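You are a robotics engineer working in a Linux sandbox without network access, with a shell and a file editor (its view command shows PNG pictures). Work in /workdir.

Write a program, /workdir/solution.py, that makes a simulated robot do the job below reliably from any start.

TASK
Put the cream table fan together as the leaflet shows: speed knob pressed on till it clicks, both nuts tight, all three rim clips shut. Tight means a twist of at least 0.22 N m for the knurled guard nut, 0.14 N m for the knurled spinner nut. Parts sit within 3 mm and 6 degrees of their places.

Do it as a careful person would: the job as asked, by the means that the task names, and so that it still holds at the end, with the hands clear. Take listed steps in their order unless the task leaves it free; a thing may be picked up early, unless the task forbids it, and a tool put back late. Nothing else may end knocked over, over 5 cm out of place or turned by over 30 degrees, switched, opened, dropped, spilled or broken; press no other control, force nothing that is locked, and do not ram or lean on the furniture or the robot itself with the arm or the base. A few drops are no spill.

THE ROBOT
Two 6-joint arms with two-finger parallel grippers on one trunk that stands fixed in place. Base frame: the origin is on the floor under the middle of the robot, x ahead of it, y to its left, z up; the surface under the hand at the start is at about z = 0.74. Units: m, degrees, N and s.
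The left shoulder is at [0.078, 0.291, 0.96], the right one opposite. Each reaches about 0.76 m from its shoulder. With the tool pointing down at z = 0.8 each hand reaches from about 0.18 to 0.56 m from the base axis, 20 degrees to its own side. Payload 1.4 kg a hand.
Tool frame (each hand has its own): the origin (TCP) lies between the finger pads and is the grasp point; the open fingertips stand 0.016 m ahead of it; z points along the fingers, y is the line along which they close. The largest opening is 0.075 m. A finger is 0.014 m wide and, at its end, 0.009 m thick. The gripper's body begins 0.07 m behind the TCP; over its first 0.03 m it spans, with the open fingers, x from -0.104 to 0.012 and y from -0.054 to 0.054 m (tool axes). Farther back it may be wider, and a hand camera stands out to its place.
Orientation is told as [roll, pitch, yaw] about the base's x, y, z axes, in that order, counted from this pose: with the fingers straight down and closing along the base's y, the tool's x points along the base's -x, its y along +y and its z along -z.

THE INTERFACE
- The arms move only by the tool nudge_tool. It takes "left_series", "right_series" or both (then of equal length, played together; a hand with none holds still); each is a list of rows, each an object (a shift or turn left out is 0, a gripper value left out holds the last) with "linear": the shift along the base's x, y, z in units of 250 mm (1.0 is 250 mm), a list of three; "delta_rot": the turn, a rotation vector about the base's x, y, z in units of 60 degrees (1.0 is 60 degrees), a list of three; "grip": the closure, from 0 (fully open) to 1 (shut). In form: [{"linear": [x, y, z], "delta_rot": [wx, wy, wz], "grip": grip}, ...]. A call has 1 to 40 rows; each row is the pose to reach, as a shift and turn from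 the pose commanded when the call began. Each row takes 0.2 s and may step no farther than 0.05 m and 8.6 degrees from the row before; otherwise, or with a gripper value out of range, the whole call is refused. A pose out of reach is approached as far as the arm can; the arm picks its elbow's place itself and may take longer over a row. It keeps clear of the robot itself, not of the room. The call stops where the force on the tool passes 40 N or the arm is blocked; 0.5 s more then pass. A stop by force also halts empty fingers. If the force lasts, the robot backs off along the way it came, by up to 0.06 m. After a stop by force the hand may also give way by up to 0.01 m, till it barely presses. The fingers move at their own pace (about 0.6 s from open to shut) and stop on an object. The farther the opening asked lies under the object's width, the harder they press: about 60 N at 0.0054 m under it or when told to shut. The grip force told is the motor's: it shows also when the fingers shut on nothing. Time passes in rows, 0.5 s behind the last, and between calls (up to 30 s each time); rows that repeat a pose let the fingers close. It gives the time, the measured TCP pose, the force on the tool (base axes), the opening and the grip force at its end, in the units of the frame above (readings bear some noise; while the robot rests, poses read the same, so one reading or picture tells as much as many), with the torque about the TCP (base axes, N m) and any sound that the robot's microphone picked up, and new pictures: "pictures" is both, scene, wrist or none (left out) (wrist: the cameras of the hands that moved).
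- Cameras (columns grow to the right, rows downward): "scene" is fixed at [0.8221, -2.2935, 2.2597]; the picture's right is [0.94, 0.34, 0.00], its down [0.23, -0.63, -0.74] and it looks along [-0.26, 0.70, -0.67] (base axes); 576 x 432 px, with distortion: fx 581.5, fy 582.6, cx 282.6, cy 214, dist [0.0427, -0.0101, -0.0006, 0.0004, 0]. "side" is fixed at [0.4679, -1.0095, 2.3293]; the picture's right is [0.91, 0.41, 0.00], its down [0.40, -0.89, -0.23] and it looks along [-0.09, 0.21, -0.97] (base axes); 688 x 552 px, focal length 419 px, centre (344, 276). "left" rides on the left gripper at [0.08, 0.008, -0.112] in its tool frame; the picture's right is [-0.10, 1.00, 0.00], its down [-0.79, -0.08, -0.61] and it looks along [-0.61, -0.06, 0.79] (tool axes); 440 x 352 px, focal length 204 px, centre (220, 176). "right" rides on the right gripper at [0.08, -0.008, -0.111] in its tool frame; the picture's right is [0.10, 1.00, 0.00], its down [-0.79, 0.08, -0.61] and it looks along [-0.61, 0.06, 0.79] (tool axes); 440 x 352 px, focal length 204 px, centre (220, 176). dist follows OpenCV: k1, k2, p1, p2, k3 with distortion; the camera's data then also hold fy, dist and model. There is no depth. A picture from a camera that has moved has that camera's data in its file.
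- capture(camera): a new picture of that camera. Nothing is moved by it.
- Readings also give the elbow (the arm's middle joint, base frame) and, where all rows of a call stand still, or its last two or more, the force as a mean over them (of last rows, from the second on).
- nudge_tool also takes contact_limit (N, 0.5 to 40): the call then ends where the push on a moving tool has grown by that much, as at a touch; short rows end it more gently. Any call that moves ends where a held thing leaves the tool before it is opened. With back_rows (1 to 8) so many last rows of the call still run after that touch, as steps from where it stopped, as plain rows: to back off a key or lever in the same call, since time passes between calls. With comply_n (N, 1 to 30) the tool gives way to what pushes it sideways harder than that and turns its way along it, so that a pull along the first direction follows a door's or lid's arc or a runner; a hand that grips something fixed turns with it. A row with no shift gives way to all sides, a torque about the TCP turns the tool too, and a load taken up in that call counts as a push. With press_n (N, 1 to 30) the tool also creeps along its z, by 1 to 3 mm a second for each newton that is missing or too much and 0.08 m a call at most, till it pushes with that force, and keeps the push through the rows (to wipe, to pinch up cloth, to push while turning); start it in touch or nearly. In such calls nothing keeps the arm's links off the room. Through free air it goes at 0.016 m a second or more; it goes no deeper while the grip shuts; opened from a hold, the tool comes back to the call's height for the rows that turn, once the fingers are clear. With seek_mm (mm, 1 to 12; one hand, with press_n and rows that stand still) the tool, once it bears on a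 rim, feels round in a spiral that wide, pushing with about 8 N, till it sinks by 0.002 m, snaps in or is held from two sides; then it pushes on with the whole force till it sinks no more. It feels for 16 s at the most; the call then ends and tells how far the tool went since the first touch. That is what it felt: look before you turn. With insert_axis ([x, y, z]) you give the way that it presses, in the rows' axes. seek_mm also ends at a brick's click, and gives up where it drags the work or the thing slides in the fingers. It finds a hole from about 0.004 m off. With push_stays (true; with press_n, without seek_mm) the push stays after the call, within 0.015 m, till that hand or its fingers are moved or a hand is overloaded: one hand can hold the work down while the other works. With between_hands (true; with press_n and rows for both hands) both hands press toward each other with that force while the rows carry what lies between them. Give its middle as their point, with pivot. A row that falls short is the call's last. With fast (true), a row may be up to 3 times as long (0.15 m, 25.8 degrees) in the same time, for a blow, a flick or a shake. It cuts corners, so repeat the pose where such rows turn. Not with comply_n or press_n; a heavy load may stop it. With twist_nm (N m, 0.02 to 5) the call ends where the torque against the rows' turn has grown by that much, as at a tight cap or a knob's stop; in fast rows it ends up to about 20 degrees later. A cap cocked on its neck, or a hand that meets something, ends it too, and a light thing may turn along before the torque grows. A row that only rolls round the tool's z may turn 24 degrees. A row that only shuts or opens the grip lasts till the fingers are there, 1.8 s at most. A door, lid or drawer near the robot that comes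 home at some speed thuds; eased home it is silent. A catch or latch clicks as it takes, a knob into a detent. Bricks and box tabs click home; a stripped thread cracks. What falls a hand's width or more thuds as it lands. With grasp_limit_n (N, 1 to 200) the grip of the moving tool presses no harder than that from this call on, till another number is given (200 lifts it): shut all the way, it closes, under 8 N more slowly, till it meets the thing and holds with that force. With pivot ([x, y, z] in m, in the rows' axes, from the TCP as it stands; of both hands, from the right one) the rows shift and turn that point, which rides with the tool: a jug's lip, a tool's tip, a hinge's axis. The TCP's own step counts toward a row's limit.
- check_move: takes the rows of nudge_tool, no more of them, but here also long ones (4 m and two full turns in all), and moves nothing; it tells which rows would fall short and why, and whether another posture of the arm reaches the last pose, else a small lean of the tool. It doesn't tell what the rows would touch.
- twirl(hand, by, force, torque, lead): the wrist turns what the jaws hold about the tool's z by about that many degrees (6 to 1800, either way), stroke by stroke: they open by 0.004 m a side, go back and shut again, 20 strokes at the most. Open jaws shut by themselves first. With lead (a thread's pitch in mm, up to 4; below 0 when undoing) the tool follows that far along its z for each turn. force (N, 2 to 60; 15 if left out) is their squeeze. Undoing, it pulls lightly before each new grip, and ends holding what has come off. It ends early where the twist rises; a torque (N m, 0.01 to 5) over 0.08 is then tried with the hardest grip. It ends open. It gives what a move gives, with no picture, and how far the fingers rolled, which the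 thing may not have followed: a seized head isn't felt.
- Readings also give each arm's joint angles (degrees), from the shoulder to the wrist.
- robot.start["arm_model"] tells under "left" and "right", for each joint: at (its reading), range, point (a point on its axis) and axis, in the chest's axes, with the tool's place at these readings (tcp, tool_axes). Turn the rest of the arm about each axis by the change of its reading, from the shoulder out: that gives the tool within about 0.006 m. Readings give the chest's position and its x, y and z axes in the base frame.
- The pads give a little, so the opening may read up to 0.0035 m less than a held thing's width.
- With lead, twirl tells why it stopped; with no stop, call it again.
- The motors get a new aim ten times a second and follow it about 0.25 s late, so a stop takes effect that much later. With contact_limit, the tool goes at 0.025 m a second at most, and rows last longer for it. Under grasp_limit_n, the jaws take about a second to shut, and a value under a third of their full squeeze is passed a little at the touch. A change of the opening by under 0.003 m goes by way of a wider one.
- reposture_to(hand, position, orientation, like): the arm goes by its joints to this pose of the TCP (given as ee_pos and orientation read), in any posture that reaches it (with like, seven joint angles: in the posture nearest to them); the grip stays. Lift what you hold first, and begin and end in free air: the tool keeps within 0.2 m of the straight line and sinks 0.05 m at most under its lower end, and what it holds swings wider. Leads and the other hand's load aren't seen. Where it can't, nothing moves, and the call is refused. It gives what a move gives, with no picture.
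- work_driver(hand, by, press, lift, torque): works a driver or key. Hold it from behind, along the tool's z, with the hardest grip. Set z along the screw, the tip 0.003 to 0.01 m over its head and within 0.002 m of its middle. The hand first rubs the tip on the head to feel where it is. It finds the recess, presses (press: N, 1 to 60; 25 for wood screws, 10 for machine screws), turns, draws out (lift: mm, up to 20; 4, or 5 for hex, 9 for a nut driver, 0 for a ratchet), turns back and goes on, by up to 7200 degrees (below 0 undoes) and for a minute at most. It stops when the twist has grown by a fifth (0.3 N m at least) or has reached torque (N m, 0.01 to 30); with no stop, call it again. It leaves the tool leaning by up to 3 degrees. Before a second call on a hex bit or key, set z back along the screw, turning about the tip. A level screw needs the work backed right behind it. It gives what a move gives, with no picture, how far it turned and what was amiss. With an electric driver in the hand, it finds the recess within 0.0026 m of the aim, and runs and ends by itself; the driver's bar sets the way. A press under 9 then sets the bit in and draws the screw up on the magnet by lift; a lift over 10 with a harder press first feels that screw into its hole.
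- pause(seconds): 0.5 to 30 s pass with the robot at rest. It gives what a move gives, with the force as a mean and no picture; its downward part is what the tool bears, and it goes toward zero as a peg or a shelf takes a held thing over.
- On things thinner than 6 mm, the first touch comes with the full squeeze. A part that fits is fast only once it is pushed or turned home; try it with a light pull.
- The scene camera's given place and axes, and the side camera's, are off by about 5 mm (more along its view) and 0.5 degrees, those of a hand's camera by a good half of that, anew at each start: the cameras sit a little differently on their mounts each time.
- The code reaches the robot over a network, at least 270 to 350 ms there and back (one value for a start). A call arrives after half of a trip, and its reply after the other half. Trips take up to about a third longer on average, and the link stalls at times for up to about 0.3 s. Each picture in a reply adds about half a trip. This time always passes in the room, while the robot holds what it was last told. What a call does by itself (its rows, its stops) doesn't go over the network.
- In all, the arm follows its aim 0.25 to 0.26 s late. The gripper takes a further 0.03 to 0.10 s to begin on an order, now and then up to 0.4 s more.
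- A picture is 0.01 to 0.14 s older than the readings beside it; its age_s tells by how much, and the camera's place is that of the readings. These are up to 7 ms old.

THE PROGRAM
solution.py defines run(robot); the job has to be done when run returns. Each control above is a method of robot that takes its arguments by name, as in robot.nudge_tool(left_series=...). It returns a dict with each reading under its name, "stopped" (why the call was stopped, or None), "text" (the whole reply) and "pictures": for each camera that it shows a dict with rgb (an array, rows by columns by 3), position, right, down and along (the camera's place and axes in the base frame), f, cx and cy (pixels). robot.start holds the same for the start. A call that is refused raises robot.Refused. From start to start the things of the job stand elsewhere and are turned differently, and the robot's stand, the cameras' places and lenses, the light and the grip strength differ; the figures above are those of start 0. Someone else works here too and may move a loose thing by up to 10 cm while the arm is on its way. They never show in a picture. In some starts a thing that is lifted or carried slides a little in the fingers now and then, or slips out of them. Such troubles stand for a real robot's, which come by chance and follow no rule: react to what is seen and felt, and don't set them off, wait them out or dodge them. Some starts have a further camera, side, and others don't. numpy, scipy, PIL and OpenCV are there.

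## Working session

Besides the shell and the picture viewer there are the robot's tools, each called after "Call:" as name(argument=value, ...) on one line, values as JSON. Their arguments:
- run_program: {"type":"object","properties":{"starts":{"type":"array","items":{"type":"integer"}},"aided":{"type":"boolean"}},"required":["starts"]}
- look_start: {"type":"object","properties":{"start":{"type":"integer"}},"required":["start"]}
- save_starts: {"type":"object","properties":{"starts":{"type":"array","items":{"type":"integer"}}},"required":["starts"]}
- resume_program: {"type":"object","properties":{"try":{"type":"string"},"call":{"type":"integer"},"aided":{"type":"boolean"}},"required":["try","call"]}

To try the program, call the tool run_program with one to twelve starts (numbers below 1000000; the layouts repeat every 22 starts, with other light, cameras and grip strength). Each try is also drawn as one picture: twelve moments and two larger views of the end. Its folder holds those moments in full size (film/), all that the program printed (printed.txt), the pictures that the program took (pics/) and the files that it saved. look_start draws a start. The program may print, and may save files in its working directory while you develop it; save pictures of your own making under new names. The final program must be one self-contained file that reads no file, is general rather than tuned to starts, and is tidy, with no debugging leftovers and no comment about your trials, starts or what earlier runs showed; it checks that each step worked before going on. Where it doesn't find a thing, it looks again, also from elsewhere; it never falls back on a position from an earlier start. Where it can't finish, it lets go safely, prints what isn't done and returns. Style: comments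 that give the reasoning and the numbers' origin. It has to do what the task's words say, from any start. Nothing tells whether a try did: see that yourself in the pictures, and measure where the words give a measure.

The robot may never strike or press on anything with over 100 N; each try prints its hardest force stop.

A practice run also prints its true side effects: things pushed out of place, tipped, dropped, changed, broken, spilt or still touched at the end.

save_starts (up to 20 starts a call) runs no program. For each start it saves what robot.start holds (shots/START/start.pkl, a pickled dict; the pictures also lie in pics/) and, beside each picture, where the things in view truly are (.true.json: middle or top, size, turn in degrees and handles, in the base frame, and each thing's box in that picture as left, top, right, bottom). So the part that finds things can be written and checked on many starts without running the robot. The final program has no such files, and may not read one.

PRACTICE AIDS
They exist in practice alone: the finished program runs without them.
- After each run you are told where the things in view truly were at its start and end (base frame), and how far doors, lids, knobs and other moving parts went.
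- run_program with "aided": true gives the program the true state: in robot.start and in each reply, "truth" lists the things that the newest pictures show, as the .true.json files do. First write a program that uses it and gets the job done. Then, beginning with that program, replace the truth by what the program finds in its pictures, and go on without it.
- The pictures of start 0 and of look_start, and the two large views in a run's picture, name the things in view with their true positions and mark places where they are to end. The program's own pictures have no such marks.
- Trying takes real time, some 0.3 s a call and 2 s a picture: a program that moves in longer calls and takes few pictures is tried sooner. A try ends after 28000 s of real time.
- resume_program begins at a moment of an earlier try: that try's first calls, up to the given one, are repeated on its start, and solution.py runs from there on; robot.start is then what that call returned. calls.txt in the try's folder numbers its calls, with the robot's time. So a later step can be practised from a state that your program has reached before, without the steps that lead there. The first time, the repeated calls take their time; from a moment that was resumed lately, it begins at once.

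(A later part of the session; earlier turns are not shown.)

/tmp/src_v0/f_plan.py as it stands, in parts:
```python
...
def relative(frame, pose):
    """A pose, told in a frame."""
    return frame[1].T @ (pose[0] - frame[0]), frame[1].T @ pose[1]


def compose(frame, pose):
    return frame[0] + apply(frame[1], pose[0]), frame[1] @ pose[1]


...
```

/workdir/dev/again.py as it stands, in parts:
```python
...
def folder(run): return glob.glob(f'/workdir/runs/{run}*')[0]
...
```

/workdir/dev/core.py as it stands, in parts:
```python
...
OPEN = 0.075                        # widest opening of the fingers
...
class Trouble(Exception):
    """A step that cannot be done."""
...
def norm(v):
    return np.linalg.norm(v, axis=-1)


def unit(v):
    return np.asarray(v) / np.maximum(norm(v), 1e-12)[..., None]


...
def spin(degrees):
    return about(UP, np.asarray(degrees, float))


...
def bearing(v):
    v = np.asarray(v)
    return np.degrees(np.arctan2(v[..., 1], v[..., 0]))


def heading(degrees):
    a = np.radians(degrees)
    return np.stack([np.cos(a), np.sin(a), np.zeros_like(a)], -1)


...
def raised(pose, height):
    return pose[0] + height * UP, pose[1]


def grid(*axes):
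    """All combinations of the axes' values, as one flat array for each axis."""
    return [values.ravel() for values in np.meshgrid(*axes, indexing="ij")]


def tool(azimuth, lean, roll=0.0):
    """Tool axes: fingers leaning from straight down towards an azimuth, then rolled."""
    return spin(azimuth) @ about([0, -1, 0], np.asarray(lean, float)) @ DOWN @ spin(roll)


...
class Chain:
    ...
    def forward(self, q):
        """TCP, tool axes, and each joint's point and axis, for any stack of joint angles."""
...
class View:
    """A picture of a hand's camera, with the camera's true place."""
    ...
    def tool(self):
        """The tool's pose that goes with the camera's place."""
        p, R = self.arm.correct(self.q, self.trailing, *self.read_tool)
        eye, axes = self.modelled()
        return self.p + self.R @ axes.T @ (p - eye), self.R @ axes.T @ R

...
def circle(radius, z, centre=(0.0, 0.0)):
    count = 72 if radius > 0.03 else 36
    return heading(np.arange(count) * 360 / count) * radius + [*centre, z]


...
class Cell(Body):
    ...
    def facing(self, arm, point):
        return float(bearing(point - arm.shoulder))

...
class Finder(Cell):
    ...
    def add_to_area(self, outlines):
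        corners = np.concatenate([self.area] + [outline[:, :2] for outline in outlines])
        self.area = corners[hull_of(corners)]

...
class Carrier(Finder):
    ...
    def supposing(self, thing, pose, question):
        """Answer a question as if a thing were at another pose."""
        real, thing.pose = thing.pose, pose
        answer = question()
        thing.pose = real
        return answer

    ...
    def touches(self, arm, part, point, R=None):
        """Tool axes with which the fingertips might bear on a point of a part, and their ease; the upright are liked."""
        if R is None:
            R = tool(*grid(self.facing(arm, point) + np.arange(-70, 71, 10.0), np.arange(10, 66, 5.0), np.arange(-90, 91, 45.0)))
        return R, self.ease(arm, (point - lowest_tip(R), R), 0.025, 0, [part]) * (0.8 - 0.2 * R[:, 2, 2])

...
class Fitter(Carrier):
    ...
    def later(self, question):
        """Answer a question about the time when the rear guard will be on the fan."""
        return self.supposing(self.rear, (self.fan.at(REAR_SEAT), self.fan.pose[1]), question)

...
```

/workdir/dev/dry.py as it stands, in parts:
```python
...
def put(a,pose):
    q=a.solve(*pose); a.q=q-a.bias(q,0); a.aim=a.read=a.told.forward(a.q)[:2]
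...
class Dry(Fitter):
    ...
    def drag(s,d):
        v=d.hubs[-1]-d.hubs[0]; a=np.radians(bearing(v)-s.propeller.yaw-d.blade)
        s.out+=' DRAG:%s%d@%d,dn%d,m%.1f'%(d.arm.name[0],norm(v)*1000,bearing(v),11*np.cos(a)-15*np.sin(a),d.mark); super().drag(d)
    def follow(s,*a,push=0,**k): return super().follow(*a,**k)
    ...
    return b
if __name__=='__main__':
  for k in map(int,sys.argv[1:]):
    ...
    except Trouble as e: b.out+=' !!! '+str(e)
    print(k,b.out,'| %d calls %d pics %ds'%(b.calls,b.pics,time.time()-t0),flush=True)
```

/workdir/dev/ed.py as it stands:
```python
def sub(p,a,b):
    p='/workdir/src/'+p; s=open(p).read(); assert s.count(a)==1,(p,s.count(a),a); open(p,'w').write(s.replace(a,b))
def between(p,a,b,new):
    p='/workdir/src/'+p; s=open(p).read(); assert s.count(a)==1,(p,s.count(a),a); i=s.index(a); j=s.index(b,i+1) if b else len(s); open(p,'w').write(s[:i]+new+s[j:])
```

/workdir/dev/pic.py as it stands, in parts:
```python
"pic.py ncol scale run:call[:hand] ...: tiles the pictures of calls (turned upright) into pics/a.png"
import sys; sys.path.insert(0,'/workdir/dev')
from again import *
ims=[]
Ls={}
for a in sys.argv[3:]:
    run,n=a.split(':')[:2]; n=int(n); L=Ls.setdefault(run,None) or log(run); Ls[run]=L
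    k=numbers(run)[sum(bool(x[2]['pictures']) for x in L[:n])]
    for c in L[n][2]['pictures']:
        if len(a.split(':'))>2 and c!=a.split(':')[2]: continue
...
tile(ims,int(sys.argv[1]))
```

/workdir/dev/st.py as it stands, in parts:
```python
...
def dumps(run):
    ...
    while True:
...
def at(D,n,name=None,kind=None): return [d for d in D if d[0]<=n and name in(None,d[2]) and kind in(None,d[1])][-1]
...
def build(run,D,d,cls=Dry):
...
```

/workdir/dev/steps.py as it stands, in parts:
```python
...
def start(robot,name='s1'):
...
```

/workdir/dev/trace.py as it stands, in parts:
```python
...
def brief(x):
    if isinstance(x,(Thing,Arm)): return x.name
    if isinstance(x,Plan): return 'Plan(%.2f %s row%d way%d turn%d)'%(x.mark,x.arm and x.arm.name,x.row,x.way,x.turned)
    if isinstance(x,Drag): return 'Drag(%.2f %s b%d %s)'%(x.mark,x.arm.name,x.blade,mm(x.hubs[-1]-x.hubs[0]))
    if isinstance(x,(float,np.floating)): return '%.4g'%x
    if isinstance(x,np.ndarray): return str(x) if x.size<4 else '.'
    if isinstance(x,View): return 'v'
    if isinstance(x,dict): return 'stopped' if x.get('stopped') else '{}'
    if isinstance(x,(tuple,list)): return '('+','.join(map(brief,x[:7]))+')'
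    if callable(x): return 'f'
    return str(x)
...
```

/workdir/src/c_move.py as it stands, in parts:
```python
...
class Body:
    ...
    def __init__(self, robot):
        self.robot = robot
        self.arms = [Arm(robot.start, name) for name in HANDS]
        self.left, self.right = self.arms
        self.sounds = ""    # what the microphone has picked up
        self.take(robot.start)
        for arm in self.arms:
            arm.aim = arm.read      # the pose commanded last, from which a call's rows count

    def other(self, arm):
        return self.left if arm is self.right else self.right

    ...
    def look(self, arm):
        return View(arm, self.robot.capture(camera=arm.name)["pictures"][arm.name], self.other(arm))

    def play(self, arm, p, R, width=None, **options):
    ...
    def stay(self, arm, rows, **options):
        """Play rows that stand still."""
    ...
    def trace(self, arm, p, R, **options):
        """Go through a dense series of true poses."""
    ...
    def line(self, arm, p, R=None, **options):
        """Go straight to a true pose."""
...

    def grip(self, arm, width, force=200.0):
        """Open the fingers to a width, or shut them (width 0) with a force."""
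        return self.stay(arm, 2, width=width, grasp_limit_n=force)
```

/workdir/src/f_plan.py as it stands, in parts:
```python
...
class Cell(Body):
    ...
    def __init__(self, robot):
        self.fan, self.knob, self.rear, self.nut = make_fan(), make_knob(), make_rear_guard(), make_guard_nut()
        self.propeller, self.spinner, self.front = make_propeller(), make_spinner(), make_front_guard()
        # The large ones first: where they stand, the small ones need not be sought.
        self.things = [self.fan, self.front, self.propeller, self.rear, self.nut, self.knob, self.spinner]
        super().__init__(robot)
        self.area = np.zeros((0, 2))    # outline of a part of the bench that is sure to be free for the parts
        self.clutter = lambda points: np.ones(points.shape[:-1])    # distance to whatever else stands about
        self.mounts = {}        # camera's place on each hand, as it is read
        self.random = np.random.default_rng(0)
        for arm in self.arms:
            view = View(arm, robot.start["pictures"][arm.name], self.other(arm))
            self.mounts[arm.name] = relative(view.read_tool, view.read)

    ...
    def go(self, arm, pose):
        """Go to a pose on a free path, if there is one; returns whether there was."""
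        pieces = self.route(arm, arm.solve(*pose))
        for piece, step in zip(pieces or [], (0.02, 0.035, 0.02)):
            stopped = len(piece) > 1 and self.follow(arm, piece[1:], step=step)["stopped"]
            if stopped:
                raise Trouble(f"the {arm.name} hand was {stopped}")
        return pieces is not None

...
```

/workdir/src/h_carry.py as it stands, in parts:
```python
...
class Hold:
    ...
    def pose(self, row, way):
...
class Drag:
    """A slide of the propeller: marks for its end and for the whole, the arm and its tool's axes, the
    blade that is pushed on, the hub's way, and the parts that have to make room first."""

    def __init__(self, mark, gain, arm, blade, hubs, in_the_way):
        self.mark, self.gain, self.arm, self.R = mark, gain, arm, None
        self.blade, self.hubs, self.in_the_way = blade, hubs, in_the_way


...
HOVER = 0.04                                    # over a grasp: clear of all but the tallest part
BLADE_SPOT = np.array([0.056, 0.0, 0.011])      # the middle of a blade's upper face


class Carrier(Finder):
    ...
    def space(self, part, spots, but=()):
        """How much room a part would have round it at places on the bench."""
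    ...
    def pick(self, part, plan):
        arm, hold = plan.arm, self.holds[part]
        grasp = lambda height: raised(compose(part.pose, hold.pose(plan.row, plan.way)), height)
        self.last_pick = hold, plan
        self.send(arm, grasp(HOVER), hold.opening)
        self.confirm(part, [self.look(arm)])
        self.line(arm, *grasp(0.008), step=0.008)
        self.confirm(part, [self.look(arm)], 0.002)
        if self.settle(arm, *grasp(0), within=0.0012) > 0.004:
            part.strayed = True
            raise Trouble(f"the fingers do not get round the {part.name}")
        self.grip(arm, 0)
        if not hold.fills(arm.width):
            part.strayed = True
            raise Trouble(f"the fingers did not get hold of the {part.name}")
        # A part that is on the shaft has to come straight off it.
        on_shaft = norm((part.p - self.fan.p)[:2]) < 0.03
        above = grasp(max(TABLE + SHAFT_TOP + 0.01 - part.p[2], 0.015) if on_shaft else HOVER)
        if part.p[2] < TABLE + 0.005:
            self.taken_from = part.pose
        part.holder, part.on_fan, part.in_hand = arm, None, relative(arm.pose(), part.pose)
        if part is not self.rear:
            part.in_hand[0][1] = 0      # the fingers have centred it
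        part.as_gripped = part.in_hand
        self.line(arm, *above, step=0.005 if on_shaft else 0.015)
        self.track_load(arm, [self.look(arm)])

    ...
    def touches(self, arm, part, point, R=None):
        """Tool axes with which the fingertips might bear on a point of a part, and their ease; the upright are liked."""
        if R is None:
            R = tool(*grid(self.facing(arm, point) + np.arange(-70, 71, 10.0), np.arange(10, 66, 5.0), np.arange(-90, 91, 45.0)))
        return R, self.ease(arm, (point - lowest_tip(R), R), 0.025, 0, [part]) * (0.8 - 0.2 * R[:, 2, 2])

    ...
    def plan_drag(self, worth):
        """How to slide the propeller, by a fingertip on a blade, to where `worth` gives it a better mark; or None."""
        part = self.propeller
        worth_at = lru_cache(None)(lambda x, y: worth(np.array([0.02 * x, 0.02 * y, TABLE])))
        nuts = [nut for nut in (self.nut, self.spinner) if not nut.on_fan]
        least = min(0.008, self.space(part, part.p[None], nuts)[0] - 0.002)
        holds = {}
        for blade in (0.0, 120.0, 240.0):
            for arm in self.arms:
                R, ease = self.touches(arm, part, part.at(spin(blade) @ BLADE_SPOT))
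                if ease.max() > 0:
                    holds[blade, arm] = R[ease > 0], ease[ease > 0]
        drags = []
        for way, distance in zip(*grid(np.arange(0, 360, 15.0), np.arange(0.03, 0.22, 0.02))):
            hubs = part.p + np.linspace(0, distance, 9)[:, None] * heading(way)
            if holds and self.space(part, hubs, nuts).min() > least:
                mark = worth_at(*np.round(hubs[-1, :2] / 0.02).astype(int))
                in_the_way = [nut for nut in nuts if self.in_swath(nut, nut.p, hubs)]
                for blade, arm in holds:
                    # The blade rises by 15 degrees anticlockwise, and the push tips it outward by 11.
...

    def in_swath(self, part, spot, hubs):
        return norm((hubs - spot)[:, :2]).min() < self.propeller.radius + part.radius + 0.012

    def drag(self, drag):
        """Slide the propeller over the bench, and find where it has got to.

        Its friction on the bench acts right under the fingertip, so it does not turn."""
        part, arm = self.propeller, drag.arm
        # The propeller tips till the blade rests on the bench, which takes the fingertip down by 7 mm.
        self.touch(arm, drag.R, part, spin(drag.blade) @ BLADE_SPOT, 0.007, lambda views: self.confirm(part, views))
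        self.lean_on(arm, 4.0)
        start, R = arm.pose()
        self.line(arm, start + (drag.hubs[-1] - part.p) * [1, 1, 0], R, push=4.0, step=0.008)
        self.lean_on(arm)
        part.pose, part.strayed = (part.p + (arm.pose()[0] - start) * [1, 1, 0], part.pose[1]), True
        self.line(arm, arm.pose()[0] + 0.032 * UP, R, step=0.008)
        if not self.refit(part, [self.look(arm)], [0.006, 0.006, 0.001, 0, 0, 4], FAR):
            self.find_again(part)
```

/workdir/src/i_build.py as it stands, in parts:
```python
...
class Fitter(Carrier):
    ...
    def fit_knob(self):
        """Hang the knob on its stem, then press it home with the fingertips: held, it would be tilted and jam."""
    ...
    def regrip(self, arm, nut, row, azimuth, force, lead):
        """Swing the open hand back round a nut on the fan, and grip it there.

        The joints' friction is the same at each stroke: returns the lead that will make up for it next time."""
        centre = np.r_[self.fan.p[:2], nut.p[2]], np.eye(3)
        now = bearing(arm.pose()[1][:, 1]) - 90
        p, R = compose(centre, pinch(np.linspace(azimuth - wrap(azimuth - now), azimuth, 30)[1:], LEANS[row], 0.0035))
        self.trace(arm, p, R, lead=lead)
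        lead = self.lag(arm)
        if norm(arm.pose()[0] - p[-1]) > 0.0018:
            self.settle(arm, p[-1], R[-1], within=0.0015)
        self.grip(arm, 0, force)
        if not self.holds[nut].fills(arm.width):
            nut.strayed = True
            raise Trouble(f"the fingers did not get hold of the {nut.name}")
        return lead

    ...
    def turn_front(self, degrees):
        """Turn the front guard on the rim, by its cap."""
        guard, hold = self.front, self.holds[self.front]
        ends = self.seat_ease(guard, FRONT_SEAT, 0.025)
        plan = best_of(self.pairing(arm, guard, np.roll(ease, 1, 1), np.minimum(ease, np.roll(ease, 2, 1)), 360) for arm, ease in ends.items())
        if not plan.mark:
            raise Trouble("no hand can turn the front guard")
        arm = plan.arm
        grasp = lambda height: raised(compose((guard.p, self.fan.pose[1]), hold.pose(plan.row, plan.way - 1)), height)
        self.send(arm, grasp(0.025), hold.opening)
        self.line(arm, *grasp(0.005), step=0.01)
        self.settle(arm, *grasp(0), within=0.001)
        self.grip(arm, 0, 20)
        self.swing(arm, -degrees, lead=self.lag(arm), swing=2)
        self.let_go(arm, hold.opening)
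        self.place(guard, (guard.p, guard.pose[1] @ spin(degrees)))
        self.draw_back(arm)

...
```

```bash
cd /workdir; for r in runs/030_* runs/032_*; do echo "$r $(grep "track_load" $r/trace.txt | sed 's/  */ /g' | awk '{for(i=1;i<=NF;i++) if($i ~ /^tt/){t=substr($i,3)+0; if(t>=4) printf "%s:tt%s ",$1,t}}') | $(tail -3 $r/printed.txt | head -2 | tr '\n' ' ' | cut -c1-100)"; done;  grep -B6 -A3 "XX.*slipped" runs/028_start31/trace.txt | sed 's/  */ /g' | cut -c1-200 | grep -v " fit " | head -20; grep -B8 "XX.*slipped" runs/027_start1/trace.txt | sed 's/  */ /g' | cut -c1-200 | grep -v " fit " | head -50
```

```text
runs/030_start66 101:tt7 106:tt6 292:tt4  | The fan is put together. calls 575 clock 1574.5 real 1728 cpu 64 
runs/030_start69 152:tt6  | fit_knob: the speed knob is not where it was The fan is put together. 
runs/030_start70 94:tt6  | fit_guard_nut: the guard nut is not on its thread ended early: lost 
runs/030_start71  | The fan is put together. calls 627 clock 1686.8 real 1740 cpu 81 
runs/030_start73  | The fan is put together. calls 651 clock 1755.0 real 1917 cpu 72 
runs/030_start75  | shut_clips: the front guard stays turned off its place The fan is put together. 
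runs/030_start76  | fit_knob: the fingers do not get round the speed knob Giving up: the fingers do not get round the sp
runs/030_start77  | Clearing the hands: the left hand finds no free way to [0.26 0.38 1.03] Clearing the hands: the left
runs/030_start79  | fit_knob: the left hand was stopped in row 11 (left hand): the force on the tool passed its limit at
runs/030_start84 194:tt5  | fit_rear_guard: the rear guard is not where it was The fan is put together. 
runs/030_start86  | Giving up: not found: fan, rear guard. Not done: the speed knob, the rear guard, the guard nut, the 
runs/030_start87  | fit_knob: the fingers do not get round the speed knob ended early: lost 
runs/032_start114 118:tt5  | The fan is put together. calls 741 clock 1970.5 real 1983 cpu 94 
runs/032_start120 125:tt6  | The fan is put together. calls 756 clock 1992.1 real 2069 cpu 99 
runs/032_start121  | The fan is put together. calls 634 clock 1649.8 real 1792 cpu 92 
runs/032_start123 147:tt4  | The fan is put together. calls 642 clock 1741.0 real 1848 cpu 95 
runs/032_start124  | The fan is put together. calls 592 clock 1574.0 real 1797 cpu 85 
runs/032_start125 127:tt4  | fit_rear_guard: the rear guard is not where it was The fan is put together. 
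runs/032_start126  | The fan is put together. calls 646 clock 1743.0 real 1893 cpu 90 
runs/032_start127 133:tt8  | The fan is put together. calls 648 clock 1696.6 real 1800 cpu 83 
runs/032_start128 125:tt7  | fit_propeller: no hand can carry the propeller to the fan Giving up: no hand can carry the propeller
runs/032_start129 113:tt9  | The fan is put together. calls 674 clock 1751.5 real 1973 cpu 88 
runs/032_start130 136:tt8  | fit_propeller: the right hand was stopped in row 4 (right hand): the held thing left the tool; the c
runs/032_start131  | fit_propeller: the right hand was stopped in row 19 (right hand): the arm was blocked; the commanded
 638 1518 track_fan((v,v)) -> None [498.3 -91.5 741.6] y-50.5 t0.0 err[ 0.1 -0.8 1.6] y-1.3 tt0 
 638 1518 track_load(right,(v,v)) -> None [499.1 -91. 965.4] y69.4 t0.6 err[ 0.5 -2.5 1.4] y-40.4 tt1 | on fan [ 0. 1. 223.7] true [ -1.5 1.8 224. ] y39 
 639 1520 settle(right,[ 0.494 -0.092 1.037],.) -> 0.0005505 
 640 1522 !! right stopped in row 6 (right hand): the held thing left the tool; the commanded pose is now the measured one | stopped in row 6 (right hand): the held thing left the tool; the commanded 
 640 1522 XX bring the front guard has slipped out of the fingers
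 640 1522 XX put_on the front guard has slipped out of the fingers
 640 1522 XX fit_front_guard the front guard has slipped out of the fingers
 640 1522 clear_hands()
 641 1526 go(left,([0.26 0.38 1.03],.)) -> True off[2.2 1.9 1.8] lag[-2. -2.5 -1.7] 
 642 1530 go(right,([ 0.26 -0.38 1.03],.)) -> True off[3.3 1.5 2.1] lag[-3. -0.8 -2. ] 
 374 896 settle(left,[0.444 0.126 0.762],.) -> 0.0006634 
 375 898 grip(left,0,40) -> {} w43.7 F34.1 
 377 900 track_load(left,(v)) -> None [441.4 120.6 782.4] y-9.6 t0.7 err[-1.1 -2.8 1.4] tt1 
 377 900 = -> Plan(1.62 left row7 way26 turn140) cpu14
 377 900 start_nut(left,([0. 0. 0.151],.),0.163,100,0.0638)
 377 900 bring(left,([0. 0. 0.151],.),0.0638,0.0163)
 379 906 !! left stopped in row 13 (left hand): the held thing left the tool; the commanded pose is now the measured one | heard: thud | stopped in row 13 (left hand): the held thing left the tool; th
 379 906 XX go the guard nut has slipped out of the fingers
 379 906 XX bring the guard nut has slipped out of the fingers
 379 906 XX start_nut the guard nut has slipped out of the fingers
 379 906 XX fit_guard_nut the guard nut has slipped out of the fingers
--
 402 961 settle(left,[0.502 0.2 0.762],.) -> 0.0007339 
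 403 963 grip(left,0,40) -> {} w44.0 F34.9 
 405 965 track_load(left,(v)) -> None [506. 204.6 781.3] y0.1 t0.9 err[1.5 0.8 2.3] tt1 
 405 965 = -> Plan(1.63 left row7 way3 turn10) 
 405 965 start_nut(left,([0. 0. 0.151],.),0.163,100,0.0638)
 405 965 bring(left,([0. 0. 0.151],.),0.0638,0.0163)
 406 969 !! left stopped in row 10 (left hand): the held thing left the tool; the commanded pose is now the measured one | stopped in row 10 (left hand): the held thing left the tool; the commanded po
 406 969 XX go the guard nut has slipped out of the fingers
 406 969 XX bring the guard nut has slipped out of the fingers
 406 969 XX start_nut the guard nut has slipped out of the fingers
 406 969 XX fit_guard_nut the guard nut has slipped out of the fingers
--
 971 2301 refit(front guard,(v),(0.004,0.004,0.001,0,0,3),(8,6,4,3,2,1.5)) -> True [286.2 77.4 740.8] y81.9 t0.0 err[-0.1 -0.8 0.8] y-1.6 tt0 
 971 2301 confirm(front guard,(v)) -> None [286.2 77.4 740.8] y81.9 t0.0 err[-0.1 -0.8 0.8] y-1.6 tt0 
 973 2304 refit(front guard,(v),(0.002,0.002,0.001,0,0,3),(8,6,4,3,2,1.5)) -> True [286.3 77.1 740.5] y82.5 t0.0 err[-0. -1.1 0.5] y-1.0 tt0 
 973 2304 confirm(front guard,(v),0.002) -> None [286.3 77.1 740.5] y82.5 t0.0 err[-0. -1.1 0.5] y-1.0 tt0 
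 974 2306 settle(right,[0.284 0.074 0.803],.) -> 0.0005953 
 975 2308 grip(right,0,50) -> {} w48.8 F47.2 
 976 2310 !! right stopped in row 5 (right hand): the held thing left the tool; the commanded pose is now the measured one | stopped in row 5 (right hand): the held thing left the tool; the commanded 
 976 2310 XX pick the front guard has slipped out of the fingers
 976 2310 XX fetch the front guard has slipped out of the fingers
 976 2310 XX fit_front_guard the front guard has slipped out of the fingers
--
 994 2362 refit(front guard,(v),(0.004,0.004,0.001,0,0,3),(8,6,4,3,2,1.5)) -> True [280.7 72.8 740.7] y84.1 t0.0 err[-0.6 -0.6 0.7] y0.5 tt0 
 994 2362 confirm(front guard,(v)) -> None [280.7 72.8 740.7] y84.1 t0.0 err[-0.6 -0.6 0.7] y0.5 tt0 
 996 2365 refit(front guard,(v),(0.002,0.002,0.001,0,0,3),(8,6,4,3,2,1.5)) -> True [281.2 72.8 740.7] y84.8 t0.0 err[ 0. -0.5 0.7] y1.2 tt0 
 996 2365 confirm(front guard,(v),0.002) -> None [281.2 72.8 740.7] y84.8 t0.0 err[ 0. -0.5 0.7] y1.2 tt0 
1000 2371 settle(left,[0.285 0.079 0.803],.) -> 0.0009195 
1001 2373 grip(left,0,50) -> {} w48.7 F47.3 
1002 2375 !! left stopped in row 5 (left hand): the held thing left the tool; the commanded pose is now the measured one | stopped in row 5 (left hand): the held thing left the tool; the commanded pos
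1002 2375 XX pick the front guard has slipped out of the fingers
1002 2375 XX fetch the front guard has slipped out of the fingers
1002 2375 XX fit_front_guard the front guard has slipped out of the fingers
```

```bash
cd /workdir; export OMP_NUM_THREADS=1 OPENBLAS_NUM_THREADS=1; cat > /tmp/a5.py <<'E'
import sys; sys.path.insert(0,'/workdir/dev')
from st import *
np.set_printoptions(linewidth=200,suppress=True,precision=3)
run='032_start128'; D=dumps(run); b=build(run,D,at(D,114))
p=b.propeller
def go():
  for blade in (120,240):
    for arm in b.arms:
      out=[]
      for spot in ([0.056,0,0.011],[0.066,0,0.012],[0.056,-0.02,0.007],[0.056,0.02,0.017]):
        pt=p.at(spin(blade)@spot)
        G=grid(b.facing(arm,pt)+np.arange(-70,71,5.),np.arange(30,81,2.5),np.arange(-105,106,15.)); R=tool(*G)
        R,e=b.touches(arm,p,pt,R); k=e.argmax()
        out.append('%.2f n%d (%d %d %d)'%(e.max(),(e>0).sum(),G[0][k]-b.facing(arm,pt),G[1][k],G[2][k]))
      print(blade,arm.name,' | '.join(out))
go(); print('later'); b.later(go)
print('no rear'); b.supposing(b.rear,raised(b.rear.pose,-1),go)
E
python3 /tmp/a5.py
```

```text
120 left 0.13 n7 (-15 67 60) | 0.46 n38 (-15 62 75) | -0.00 n0 (5 70 -105) | 0.43 n23 (-25 65 75)
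120 right 0.10 n7 (-50 62 60) | 0.40 n30 (-40 52 60) | -0.00 n0 (14 57 90) | 0.58 n47 (-45 57 45)
240 left -4.34 n0 (-70 80 -105) | -4.34 n0 (-70 80 -105) | -4.34 n0 (-70 80 -105) | -4.34 n0 (-70 80 -105)
240 right 0.60 n31 (10 52 -30) | 0.46 n27 (10 50 -30) | 0.57 n40 (15 47 -30) | 0.38 n32 (10 55 -30)
later
120 left 0.13 n7 (-15 67 60) | 0.45 n28 (-15 60 90) | -0.00 n0 (5 70 -105) | 0.22 n9 (-25 65 90)
120 right -0.00 n0 (-30 70 -90) | -0.00 n0 (-25 45 60) | -0.00 n0 (14 57 90) | -0.00 n0 (25 40 -90)
240 left -4.34 n0 (-70 80 -105) | -4.34 n0 (-70 80 -105) | -4.34 n0 (-70 80 -105) | -4.34 n0 (-70 80 -105)
240 right 0.25 n4 (50 65 -60) | 0.56 n13 (50 65 -60) | -0.00 n0 (-30 57 -60) | 0.30 n12 (15 62 90)
no rear
120 left 0.13 n7 (-15 67 60) | 0.46 n38 (-15 62 75) | -0.00 n0 (5 70 -105) | 0.43 n23 (-25 65 75)
120 right 0.10 n7 (-50 62 60) | 0.40 n30 (-40 52 60) | -0.00 n0 (14 57 90) | 0.58 n67 (-45 57 45)
240 left -4.34 n0 (-70 80 -105) | -4.34 n0 (-70 80 -105) | -4.34 n0 (-70 80 -105) | -4.34 n0 (-70 80 -105)
240 right 0.94 n324 (-15 45 75) | 0.95 n379 (-10 42 90) | 0.95 n257 (-15 40 75) | 0.93 n305 (-5 50 90)
```

```bash
cd /workdir; for r in runs/032_*; do grep -A40 " drag(Drag" $r/trace.txt | grep "fit propeller\|lean_on\|settle" | sed 's/  */ /g' | cut -c1-110 | head -5; echo; done | head -60; export OMP_NUM_THREADS=1 OPENBLAS_NUM_THREADS=1; python3 dev/pic.py 3 1.2 032_start114:310 $(grep -n . runs/032_start114/calls.txt | awk '$1 ~ /:3[12][0-9]$/ && $4=="capture" {split($1,a,":"); if (a[2]>311) printf "032_start114:%s ",a[2]}')
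```

```text
 302 826 fit propeller 1 s0.74 [ 1. -0.5 -1.3] [ 0. -0. -0.]
 304 832 settle(right,[ 0.649 -0.107 0.771],.) -> 0.0008718 
 306 837 lean_on(right,4) -> {} p[ 649.8 -105.9 760.6] F[1.6, 0.8, 3.8] 
 308 842 lean_on(right) -> {} p[ 646.2 -168.7 759.5] F[-1.7, -0.2, 0.2] 
 310 845 fit propeller 1 s0.17 [ 5.5 -2.5 0.9] [ 0. 0. -8.4]

 341 896 fit propeller 1 s0.69 [ 2. -2. -0.2] [ 0. -0. -0.7]
 343 902 settle(left,[0.716 0.057 0.772],.) -> 0.001491 
 345 908 lean_on(left,4) -> {} p[718.8 56. 762. ] F[0.2, 0.8, 3.8] 
 347 915 lean_on(left) -> {} p[642.5 95.5 766.7] F[-0.4, 0.5, 0.9] 
 349 917 fit propeller 1 s0.63 [-0. -3.8 1.3] [ 0. -0. -2.2]

 305 788 fit propeller 1 s0.83 [ 0.3 -0.6 -0.2] [-0. -0. 0.1]
 307 794 settle(right,[ 0.68 -0.116 0.774],.) -> 0.001605 
 309 799 lean_on(right,4) -> {} p[ 681.5 -115.3 764. ] F[-2.2, 0.2, 3.4] 
 311 806 lean_on(right) -> {} p[ 655.5 -209.5 765.5] F[-0.2, -0.1, 1.3] 
 313 808 fit propeller 1 s0.78 [-1.2 1.4 -0.2] [-0. -0. 2.7]

 342 907 fit propeller 1 s0.84 [ 2.6 -1.4 -1.3] [ 0. 0. -0.2]
 346 919 settle(left,[ 0.642 -0.035 0.77 ],.) -> 0.003584 
 348 924 lean_on(left,4) -> {} p[641.8 -35.8 759.5] F[0.7, 0.4, 4.1] 
 350 932 lean_on(left) -> {} p[549.7 53.8 762.6] F[-0.9, -0.1, 0.2] 
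 352 934 fit propeller 1 s0.82 [ 3.9 -2.2 0.6] [ 0. -0. 1.8]

 301 800 fit propeller 1 s0.70 [ 0.2 -0.8 -0.5] [ 0. 0. -0.2]
 303 806 settle(left,[ 0.651 -0.007 0.771],.) -> 0.0008382 
 305 811 lean_on(left,4) -> {} p[654.9 -8.4 763.4] F[4.5, -2.4, 2.7] 
 307 816 lean_on(left) -> {} p[637.6 -14.4 765.4] F[0.0, 1.4, 1.2] 
 309 818 fit propeller 1 s0.69 [ 7.3 -0.2 1.1] [ 0. -0. 3.8]

 343 913 fit propeller 1 s0.74 [ 0.8 -0.8 -0.1] [ 0. -0. 0.3]
 346 923 settle(right,[ 0.658 -0.09 0.774],.) -> 0.00115 
 348 928 lean_on(right,4) -> {} p[659.1 -88.6 763.5] F[3.5, 1.2, 3.0] 
 350 934 lean_on(right) -> {} p[ 646.8 -123.6 765.7] F[-1.4, -0.3, -0.1] 
 352 936 fit propeller 1 s0.77 [-1.3 3.2 0.2] [ 0. -0. 3.1]

 328 881 fit propeller 1 s0.75 [ 0.7 0.7 -0.3] [-0. -0. 0.4]
 331 890 settle(right,[ 0.668 -0.09 0.773],.) -> 0.001189 
 333 895 lean_on(right,4) -> {} p[669.4 -89.4 762.7] F[0.4, 0.7, 4.4] 
 335 901 lean_on(right) -> {} p[ 649.9 -143.7 763.8] F[-0.5, 0.5, 1.3] 
 337 904 fit propeller 1 s0.75 [ 0.1 2.8 -0.1] [ 0. -0. 2.4]




 381 989 fit propeller 1 s0.68 [ 0.7 -0.2 -1.4] [ 0. 0. -0.8]
 383 995 settle(right,[ 0.694 -0.156 0.771],.) -> 0.0007721 
 385 1000 lean_on(right,4) -> {} p[ 697.5 -155.8 760. ] F[1.0, -1.1, 5.8] 
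 387 1008 lean_on(right) -> {} p[ 666.5 -271.1 761.4] F[-1.8, 0.3, 0.6] 
 389 1010 fit propeller 1 s0.66 [ 0. 3.4 -0.1] [0. 0. 3.]
```

View /workdir/pics/a.png

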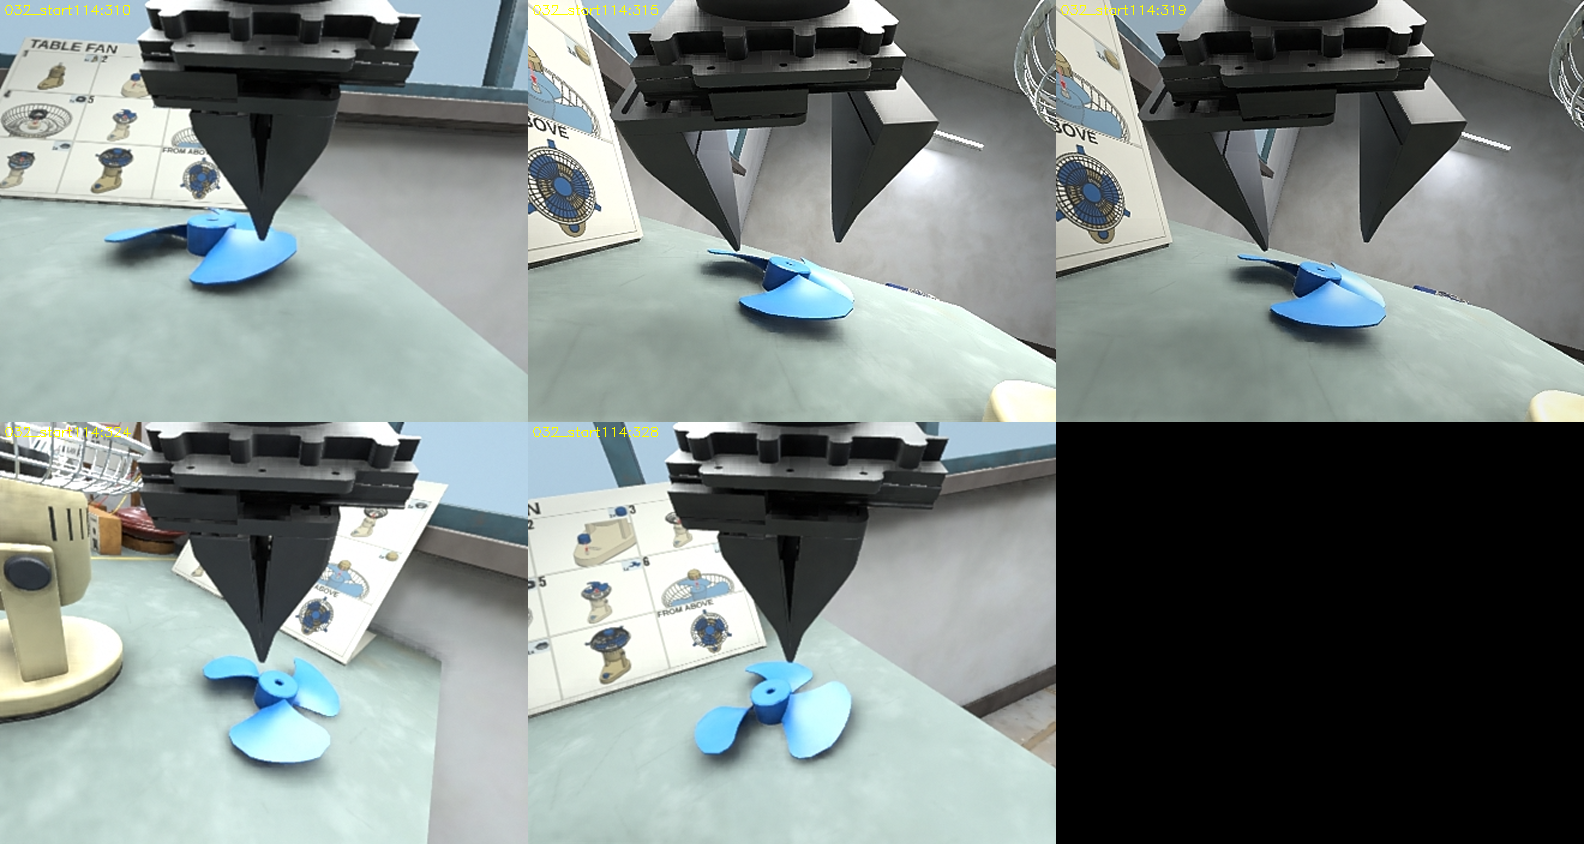

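```bash
cd /workdir; cat src/d_tint.py; grep -B30 "locate(propeller,(v,v,v,v)) -> False" runs/032_start114/trace.txt | grep "fit " | sed 's/  */ /g' | cut -c1-100 | head -12; sed -n '/def show/,/^def /p' dev/again.py; cat dev/sup.py | head -30
```

```text
# ---------------------------------------------------------------- finding things by their colour

BLUE, LIGHT = np.eye(2)
CREAM = 0.6 * LIGHT - BLUE


def tint_at(views, points, mix, covers=()):
    """A mix of blueness and brightness at a table of points: the median over the views, NaN where none sees.

    Glare, and whatever stands higher or lower than the points, falls elsewhere in each view and drops out."""
    seen = []
    for view in views:
        logs = np.log(view.levels() + 12)       # as logarithms, to which the exposure only adds
        image = (mix[0] * (logs[..., 2] - logs[..., 0]) + mix[1] * logs.mean(2)).astype(np.float32)
        image[view.hidden(covers)] = np.nan
        pixels = np.clip(view.project(points), -9, 9999).astype(np.float32)
        seen.append(cv2.remap(image, pixels, None, cv2.INTER_LINEAR, borderValue=np.nan))
    seen = np.sort(seen, 0)
    count = np.isfinite(seen).sum(0, keepdims=True)
    return (np.take_along_axis(seen, (count - 1) // 2, 0) + np.take_along_axis(seen, count // 2, 0))[0] / 2


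def summit(places, marks):
    """The middle of the highest peak in a series of marks; None where there is no peak."""
    best = marks.argmax()
    if marks[best] <= max(np.median(marks), marks[0], marks[-1], 0):
        return None
    weight = np.maximum(marks - (marks[best] + np.median(marks)) / 2, 0) * (np.abs(places - places[best]) < 7)
    return float(weight @ places / weight.sum())


class Sign:
    """Level patches at one height of a thing that stand out from their surroundings by a tint."""

    CELL = 0.0025   # of the map in which they are sought: about a pixel at the distance of the bench

    def __init__(self, height, mix, patches, holes=(), limit=2.0):
        self.height, self.mix, self.patches, self.holes = height, mix, patches, holes
        self.limit = limit      # to the contrast that counts: else anything gaudy would outdo a pale part

    def stencil(self, yaw):
        """Masks of the patches, and of them together with a band round them."""
        size = max(norm(patch[:, :2]).max() for patch in self.patches)
        band = int(np.clip(0.7 * size, 0.01, 0.02) / self.CELL)
        half = int(size / self.CELL) + band + 1
        inner = np.zeros((2 * half + 1,) * 2, np.uint8)
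        for value, clouds in ((1, self.patches), (0, self.holes)):
            for cloud in clouds:
                cells = (cloud @ spin(yaw).T)[:, 1::-1] / self.CELL + half
                cv2.fillConvexPoly(inner, cv2.convexHull(cells.round().astype(np.int32)), value)
        window = cv2.dilate(inner, cv2.getStructuringElement(cv2.MORPH_ELLIPSE, (2 * band + 1,) * 2))
        return inner.astype(np.float32), window.astype(np.float32)

    def search(self, views, yaws, allowed, covers):
        """The likeliest places on the bench, best first: likeness (up to 1) and pose of each."""
        x, y = np.meshgrid(np.arange(0.1, 0.95, self.CELL), np.arange(-0.6, 0.6, self.CELL), indexing="ij")
        feet = np.stack([x, y, np.full_like(x, TABLE)], -1)
        image = tint_at(views, feet + self.height * UP, self.mix, covers)
        known = np.isfinite(image).astype(np.float32)
        image = self.limit * np.tanh(np.nan_to_num(image - np.nanmedian(image)) / self.limit)
        total = lambda values, mask: cv2.filter2D(values, -1, mask, borderType=cv2.BORDER_CONSTANT)
        best, best_yaw = np.zeros(x.shape), np.zeros(x.shape)
        for yaw in yaws:
            # The correlation between the stencil and the map, over the cells that were seen.
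            inner, window = self.stencil(yaw)
            count = total(known, window) + 1e-3
            share, mean = total(known, inner) / count, total(image, window) / count
            spread = total(image ** 2, window) / count - mean ** 2 + 0.05 ** 2     # a faint likeness is none
            likeness = (total(image, inner) / count - share * mean) / np.sqrt(np.maximum(share * (1 - share) * spread, 1e-6))
            likeness *= count > 0.7 * window.sum()
            best_yaw[likeness > best] = yaw
            best = np.maximum(best, likeness)
        peaks = (best == cv2.dilate(best, np.ones((11, 11)))) & (best > 0.3)
        peaks[peaks] = allowed(feet[peaks])
        return [(best[peaks][k], (feet[peaks][k], spin(best_yaw[peaks][k]))) for k in np.argsort(-best[peaks])]
 302 826 fit propeller 1 s0.74 [ 1. -0.5 -1.3] [ 0. -0. -0.]
 310 845 fit propeller 1 s0.17 [ 5.5 -2.5 0.9] [ 0. 0. -8.4]
 329 890 fit propeller 4 s0.52 [ 2.6 -4. -0.1] [-0. 0. -2.4]
 329 890 fit propeller 4 s0.16 [6.7 0.5 0.2] [ 0. 0. -3.6]
 329 890 fit propeller 4 s0.25 [-3.3 3. -1.3] [ 0. -0. -2.4]
def show(M,v,items,r=40,sc=5,covers=(),centre=None,dots=True):
    c=v.project(items[0][1][0] if centre is None else centre).round().astype(int); x0,y0=c-r
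    im=cv2.warpAffine(np.ascontiguousarray(v.rgb[...,::-1]),np.array([[sc,0,-x0*sc],[0,sc,-y0*sc]],float),(2*r*sc,2*r*sc),flags=cv2.INTER_CUBIC)
    for (shape,pose),col in zip(items if dots else [],[(0,0,255),(0,255,0),(255,0,255),(0,255,255)]):
        loc,n,k=shape.contour(v,pose,list(covers)+v.others)
        for u in v.project(pose[0]+loc@pose[1].T): cv2.circle(im,tuple(((u-[x0,y0])*sc).round().astype(int)),1 if sc>3 else 0,col,-1)
    return np.ascontiguousarray(im[::-1,::-1])
def tile(ims,nc,out='/workdir/pics/a.png'):
"supports of fits by the function that asked for them"
import sys,re,glob,collections,numpy as np
S=collections.defaultdict(list)
for f in sorted(sum((glob.glob('/workdir/runs/%s*/trace.txt'%a) for a in sys.argv[1:]),[])):
    pend=[]
    for l in open(f):
        m=re.search(r'  fit (.*) (\d+) s([\d.]+)',l)
        if m: pend.append((m[1],float(m[3]),int(l.split()[0]))); continue
        m=re.search(r'^ *\d+ +\d+ +(?:XX )?(\w+)',l)
        if pend and m:
            k=m[1]
            if k=='refit': k+=re.search(r'\),(\([^)]*\))',l)[1].replace('0.00','.')
            if k!='locate': S[k,pend[-1][0]].append((max(p[1] for p in pend) if k=='track_load' else pend[-1][1],f.split('start')[1].split('/')[0],pend[-1][2]))
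            pend=[]
for k,v in sorted(S.items()):
    v.sort(); print('%-36s %-12s n%3d med %.2f low'%(*k,len(v),v[len(v)//2][0]),' '.join('%.2f(%s:%d)'%x for x in v[:4]))
```

```bash
cd /workdir; export OMP_NUM_THREADS=1 OPENBLAS_NUM_THREADS=1; cat > /tmp/e.py <<'E'
import sys; sys.path.insert(0,'dev')
from ed import *
sub('c_move.py','''            arm.aim = arm.read      # the pose commanded last, from which a call's rows count
''','''            arm.aim = arm.read      # the pose commanded last, from which a call's rows count
            # The camera's place on the hand, as it is read.
            arm.mount = relative(arm.read, View(arm, robot.start["pictures"][arm.name], self.other(arm)).read)
''')
sub('c_move.py','''        return View(arm, self.robot.capture(camera=arm.name)["pictures"][arm.name], self.other(arm))
''','''        """A picture of a hand's camera, taken anew if the arm has swayed or crept since its last readings."""
        for _ in range(4):
            view = View(arm, self.robot.capture(camera=arm.name)["pictures"][arm.name], self.other(arm))
            if norm(view.read[0] - compose(arm.read, arm.mount)[0]) < 0.0018:
                break
            self.stay(arm, 1)
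        return view
''')
between('c_move.py','    def grip(self',None,'''    def grip(self, arm, width, force=200.0, on=0.0):
        """Open the fingers to a width, or shut them (width 0) with a force on something that is `on` wide."""
        for _ in range(2):      # now and then they set off late, and are still on their way when the call ends
            reply = self.stay(arm, 2, width=width, grasp_limit_n=force)
            if abs(arm.width - max(width, on)) < 0.003:
                break
        return reply
''')
sub('f_plan.py','''        self.mounts = {}        # camera's place on each hand, as it is read
''','')
sub('f_plan.py','''        for arm in self.arms:
            view = View(arm, robot.start["pictures"][arm.name], self.other(arm))
            self.mounts[arm.name] = relative(view.read_tool, view.read)
''','')
sub('f_plan.py','self.mounts[arm.name]','arm.mount')
sub('f_plan.py','''            if stopped:
                raise Trouble(f"the {arm.name} hand was {stopped}")''','''            # An arm that still sways at the end of a move counts as blocked, but it has arrived.
            if stopped and ("blocked" not in stopped or norm(arm.pose()[0] - arm.forward(piece[-1])[0]) > 0.02):
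                raise Trouble(f"the {arm.name} hand was {stopped}")''')
sub('h_carry.py','''        self.grip(arm, 0)
''','''        self.grip(arm, 0, on=hold.width)
''')
sub('i_build.py','self.grip(arm, 0, force)','self.grip(arm, 0, force, self.holds[nut].width)')
sub('i_build.py','self.grip(arm, 0, 20)','self.grip(arm, 0, 20, hold.width)')
sub('h_carry.py','''blade that is pushed on, the hub's way''','''spot that is pushed on, the hub's way''')
sub('h_carry.py','arm, blade, hubs, in_the_way):','arm, spot, hubs, in_the_way):')
sub('h_carry.py','self.blade, self.hubs, self.in_the_way = blade, hubs, in_the_way','self.spot, self.hubs, self.in_the_way = spot, hubs, in_the_way')
sub('h_carry.py','''BLADE_SPOT = np.array([0.056, 0.0, 0.011])      # the middle of a blade's upper face
''','''# Spots on the blades' upper faces: the middle, and for an arm at full stretch one 11 mm from the tip.
BLADE_SPOTS = [spin(blade) @ spot for spot in ([0.056, 0, 0.011], [0.065, 0, 0.012]) for blade in (0, 120, 240)]
''')
sub('h_carry.py','''            R = tool(*grid(self.facing(arm, point) + np.arange(-70, 71, 10.0), np.arange(10, 66, 5.0), np.arange(-90, 91, 45.0)))
''','''            azimuths = self.facing(arm, point) + np.arange(-70, 71, 10.0)
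            R = tool(*grid(azimuths, np.arange(10, 71, 4.0), np.arange(-105, 106, 15.0)))
''')
between('h_carry.py','''        holds = {}
        for blade in''','    def in_swath','''        holds = []
        for spot in BLADE_SPOTS:
            for arm in self.arms:
                R, ease = self.touches(arm, part, part.at(spot))
                some = self.random.permutation(np.flatnonzero(ease > 0.4 * max(ease.max(), 0)))[:200]
                holds += [(spot, arm, R[some], ease[some])] * bool(len(some))
        drags = []
        for way, distance in zip(*grid(np.arange(0, 360, 15.0), np.arange(0.03, 0.22, 0.02))):
            hubs = part.p + np.linspace(0, distance, 9)[:, None] * heading(way)
            if holds and self.space(part, hubs, nuts).min() > least:
                mark = worth_at(*np.round(hubs[-1, :2] / 0.02).astype(int))
                in_the_way = [nut for nut in nuts if self.in_swath(nut, nut.p, hubs)]
                for spot, arm, R, ease in holds:
                    # The blade rises by 15 degrees anticlockwise, and the push tips it outward by 11.
                    # Down a slope of 17 degrees the fingertip slides off, and the sooner the nearer the tip.
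                    askew = np.radians(way - part.yaw - bearing(spot))
                    downhill = 11 * np.cos(askew) - 15 * np.sin(askew)
                    cost = distance + 0.3 * len(in_the_way) + 0.04 * max(downhill - 5, 0) + 0.3 * (norm(spot) > 0.06)
                    drags.append((Drag(mark, mark - cost, arm, spot, hubs, in_the_way), R, ease))
        here = worth_at(*np.round(part.p[:2] / 0.02).astype(int))
        best, best_total = None, -np.inf
        for drag, R, ease in sorted(drags, key=lambda entry: -entry[0].gain):
            if drag.mark > here + 0.05 and drag.gain + 0.6 * ease.max() > best_total + 0.02:
                for tip in drag.hubs[[8, 4]] + part.pose[1] @ drag.spot:
                    ease = np.minimum(ease, self.touches(drag.arm, part, tip, R)[1])
                    R, ease = R[ease > 0], ease[ease > 0]
                if len(ease) and drag.gain + 0.6 * ease.max() > best_total:
                    best, best_total, drag.R = drag, drag.gain + 0.6 * ease.max(), R[ease.argmax()]
        return best

''')
sub('h_carry.py','spin(drag.blade) @ BLADE_SPOT, 0.007','drag.spot, 0.007')
sub('h_carry.py','''        self.line(arm, start + (drag.hubs[-1] - part.p) * [1, 1, 0], R, push=4.0, step=0.008)
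''','''        way = (drag.hubs[-1] - part.p) * [1, 1, 0]
        self.line(arm, start + way + 0.012 * unit(way), R, push=4.0, step=0.008)   # the soft arm trails by 12 mm
''')
E
python3 /tmp/e.py; sed -i "s/'Drag(%.2f %s b%d %s)'%(x.mark,x.arm.name,x.blade,/'Drag(%.2f %s %s %s)'%(x.mark,x.arm.name,mm(x.spot[:2]),/" dev/trace.py; sed -i "s/s.propeller.yaw-d.blade/s.propeller.yaw-bearing(d.spot)/; s/' DRAG:%s%d@%d,dn%d,m%.1f'%(d.arm.name\[0\],/' DRAG:%s%s%d@%d,dn%d,m%.1f'%(d.arm.name[0],'o'*int(norm(d.spot)>.06),/" dev/dry.py; python3 dev/mk.py
cat > dev/dry2.py <<'E'
"dry2.py RUN[:seed] ...: kinematic dry run from a run's real stock; a seed moves one part by up to 10 cm"
import sys; sys.path.insert(0,'/workdir/dev')
from st import *
def stock(run):
    D=dumps(run); n=next(int(l.split()[0]) for l in open(folder(run)+'/trace.txt') if 'fit_knob()' in l)
    b=build(run,D,next(d for d in D if d[0]>n))
    for a in b.arms: put(a,(np.array([0.28,0.38*a.side,1.04]),tool(15*a.side,22))); a.width=OPEN
    return b
def move(b,seed,t=None):
    r=np.random.default_rng(seed); t=t or b.things[1+r.integers(6)]
    for _ in range(200):
        p=t.p+r.uniform(0.04,0.1)*heading(r.uniform(0,360))
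        if b.space(t,p[None])[0]>0.0: break
    else: return
    b.out+=' [%s %s]'%(t.name,((p-t.p)*1000).round()[:2]); t.pose=(p,t.pose[1]); b.add_to_area([circle(0.012,0,p[:2])])
if __name__=='__main__':
  for a in sys.argv[1:]:
    b=stock(a.split(':')[0]); t0=time.time()
    if ':' in a: move(b,int(a.split(':')[1]))
    try:
        for step in (b.fit_knob,b.fit_rear_guard,b.fit_guard_nut,b.fit_propeller,b.fit_spinner,b.fit_front_guard,b.shut_clips,b.clear_hands): step()
    except Trouble as e: b.out+=' !!! '+str(e)
    print(a,b.out,'| %d calls %d pics %ds'%(b.calls,b.pics,time.time()-t0),flush=True)
E
(python3 dev/dry2.py 032_start128 031_start106 032_start114 032_start123 > /tmp/o1 2>&1 &  python3 dev/dry2.py 032_start131 032_start130 032_start120 032_start127 > /tmp/o2 2>&1; wait); cat /tmp/o1 /tmp/o2 | cut -c1-300
```

```text
Traceback (most recent call last):
  File "/workdir/dev/dry2.py", line 21, in <module>
    for step in (b.fit_knob,b.fit_rear_guard,b.fit_guard_nut,b.fit_propeller,b.fit_spinner,b.fit_front_guard,b.shut_clips,b.clear_hands): step()
                                                                                                                                          ~~~~^^
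  File "/workdir/dev/core.py", line 2440, in shut_clips
    self.square_front()
    ~~~~~~~~~~~~~~~~~^^
  File "/workdir/dev/core.py", line 2392, in square_front
    views = self.clip_views()
  File "/workdir/dev/core.py", line 2361, in clip_views
    found = fit(self.fan.shape, views, guess, [0.001, 0.001, 0.001, 0, 0, 3], FAR[2:], self.covers(self.fan))
  File "/workdir/dev/core.py", line 853, in fit
    local, normals, kinds = shape.contour(view, (p, R), list(covers) + view.others)
                                                                       ^^^^^^^^^^^
AttributeError: 'NoneType' object has no attribute 'others'
Traceback (most recent call last):
  File "/workdir/dev/dry2.py", line 21, in <module>
    for step in (b.fit_knob,b.fit_rear_guard,b.fit_guard_nut,b.fit_propeller,b.fit_spinner,b.fit_front_guard,b.shut_clips,b.clear_hands): step()
                                                                                                                                          ~~~~^^
  File "/workdir/dev/core.py", line 2440, in shut_clips
    self.square_front()
    ~~~~~~~~~~~~~~~~~^^
  File "/workdir/dev/core.py", line 2392, in square_front
    views = self.clip_views()
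  File "/workdir/dev/core.py", line 2361, in clip_views
    found = fit(self.fan.shape, views, guess, [0.001, 0.001, 0.001, 0, 0, 3], FAR[2:], self.covers(self.fan))
  File "/workdir/dev/core.py", line 853, in fit
    local, normals, kinds = shape.contour(view, (p, R), list(covers) + view.others)
                                                                       ^^^^^^^^^^^
AttributeError: 'NoneType' object has no attribute 'others'
```

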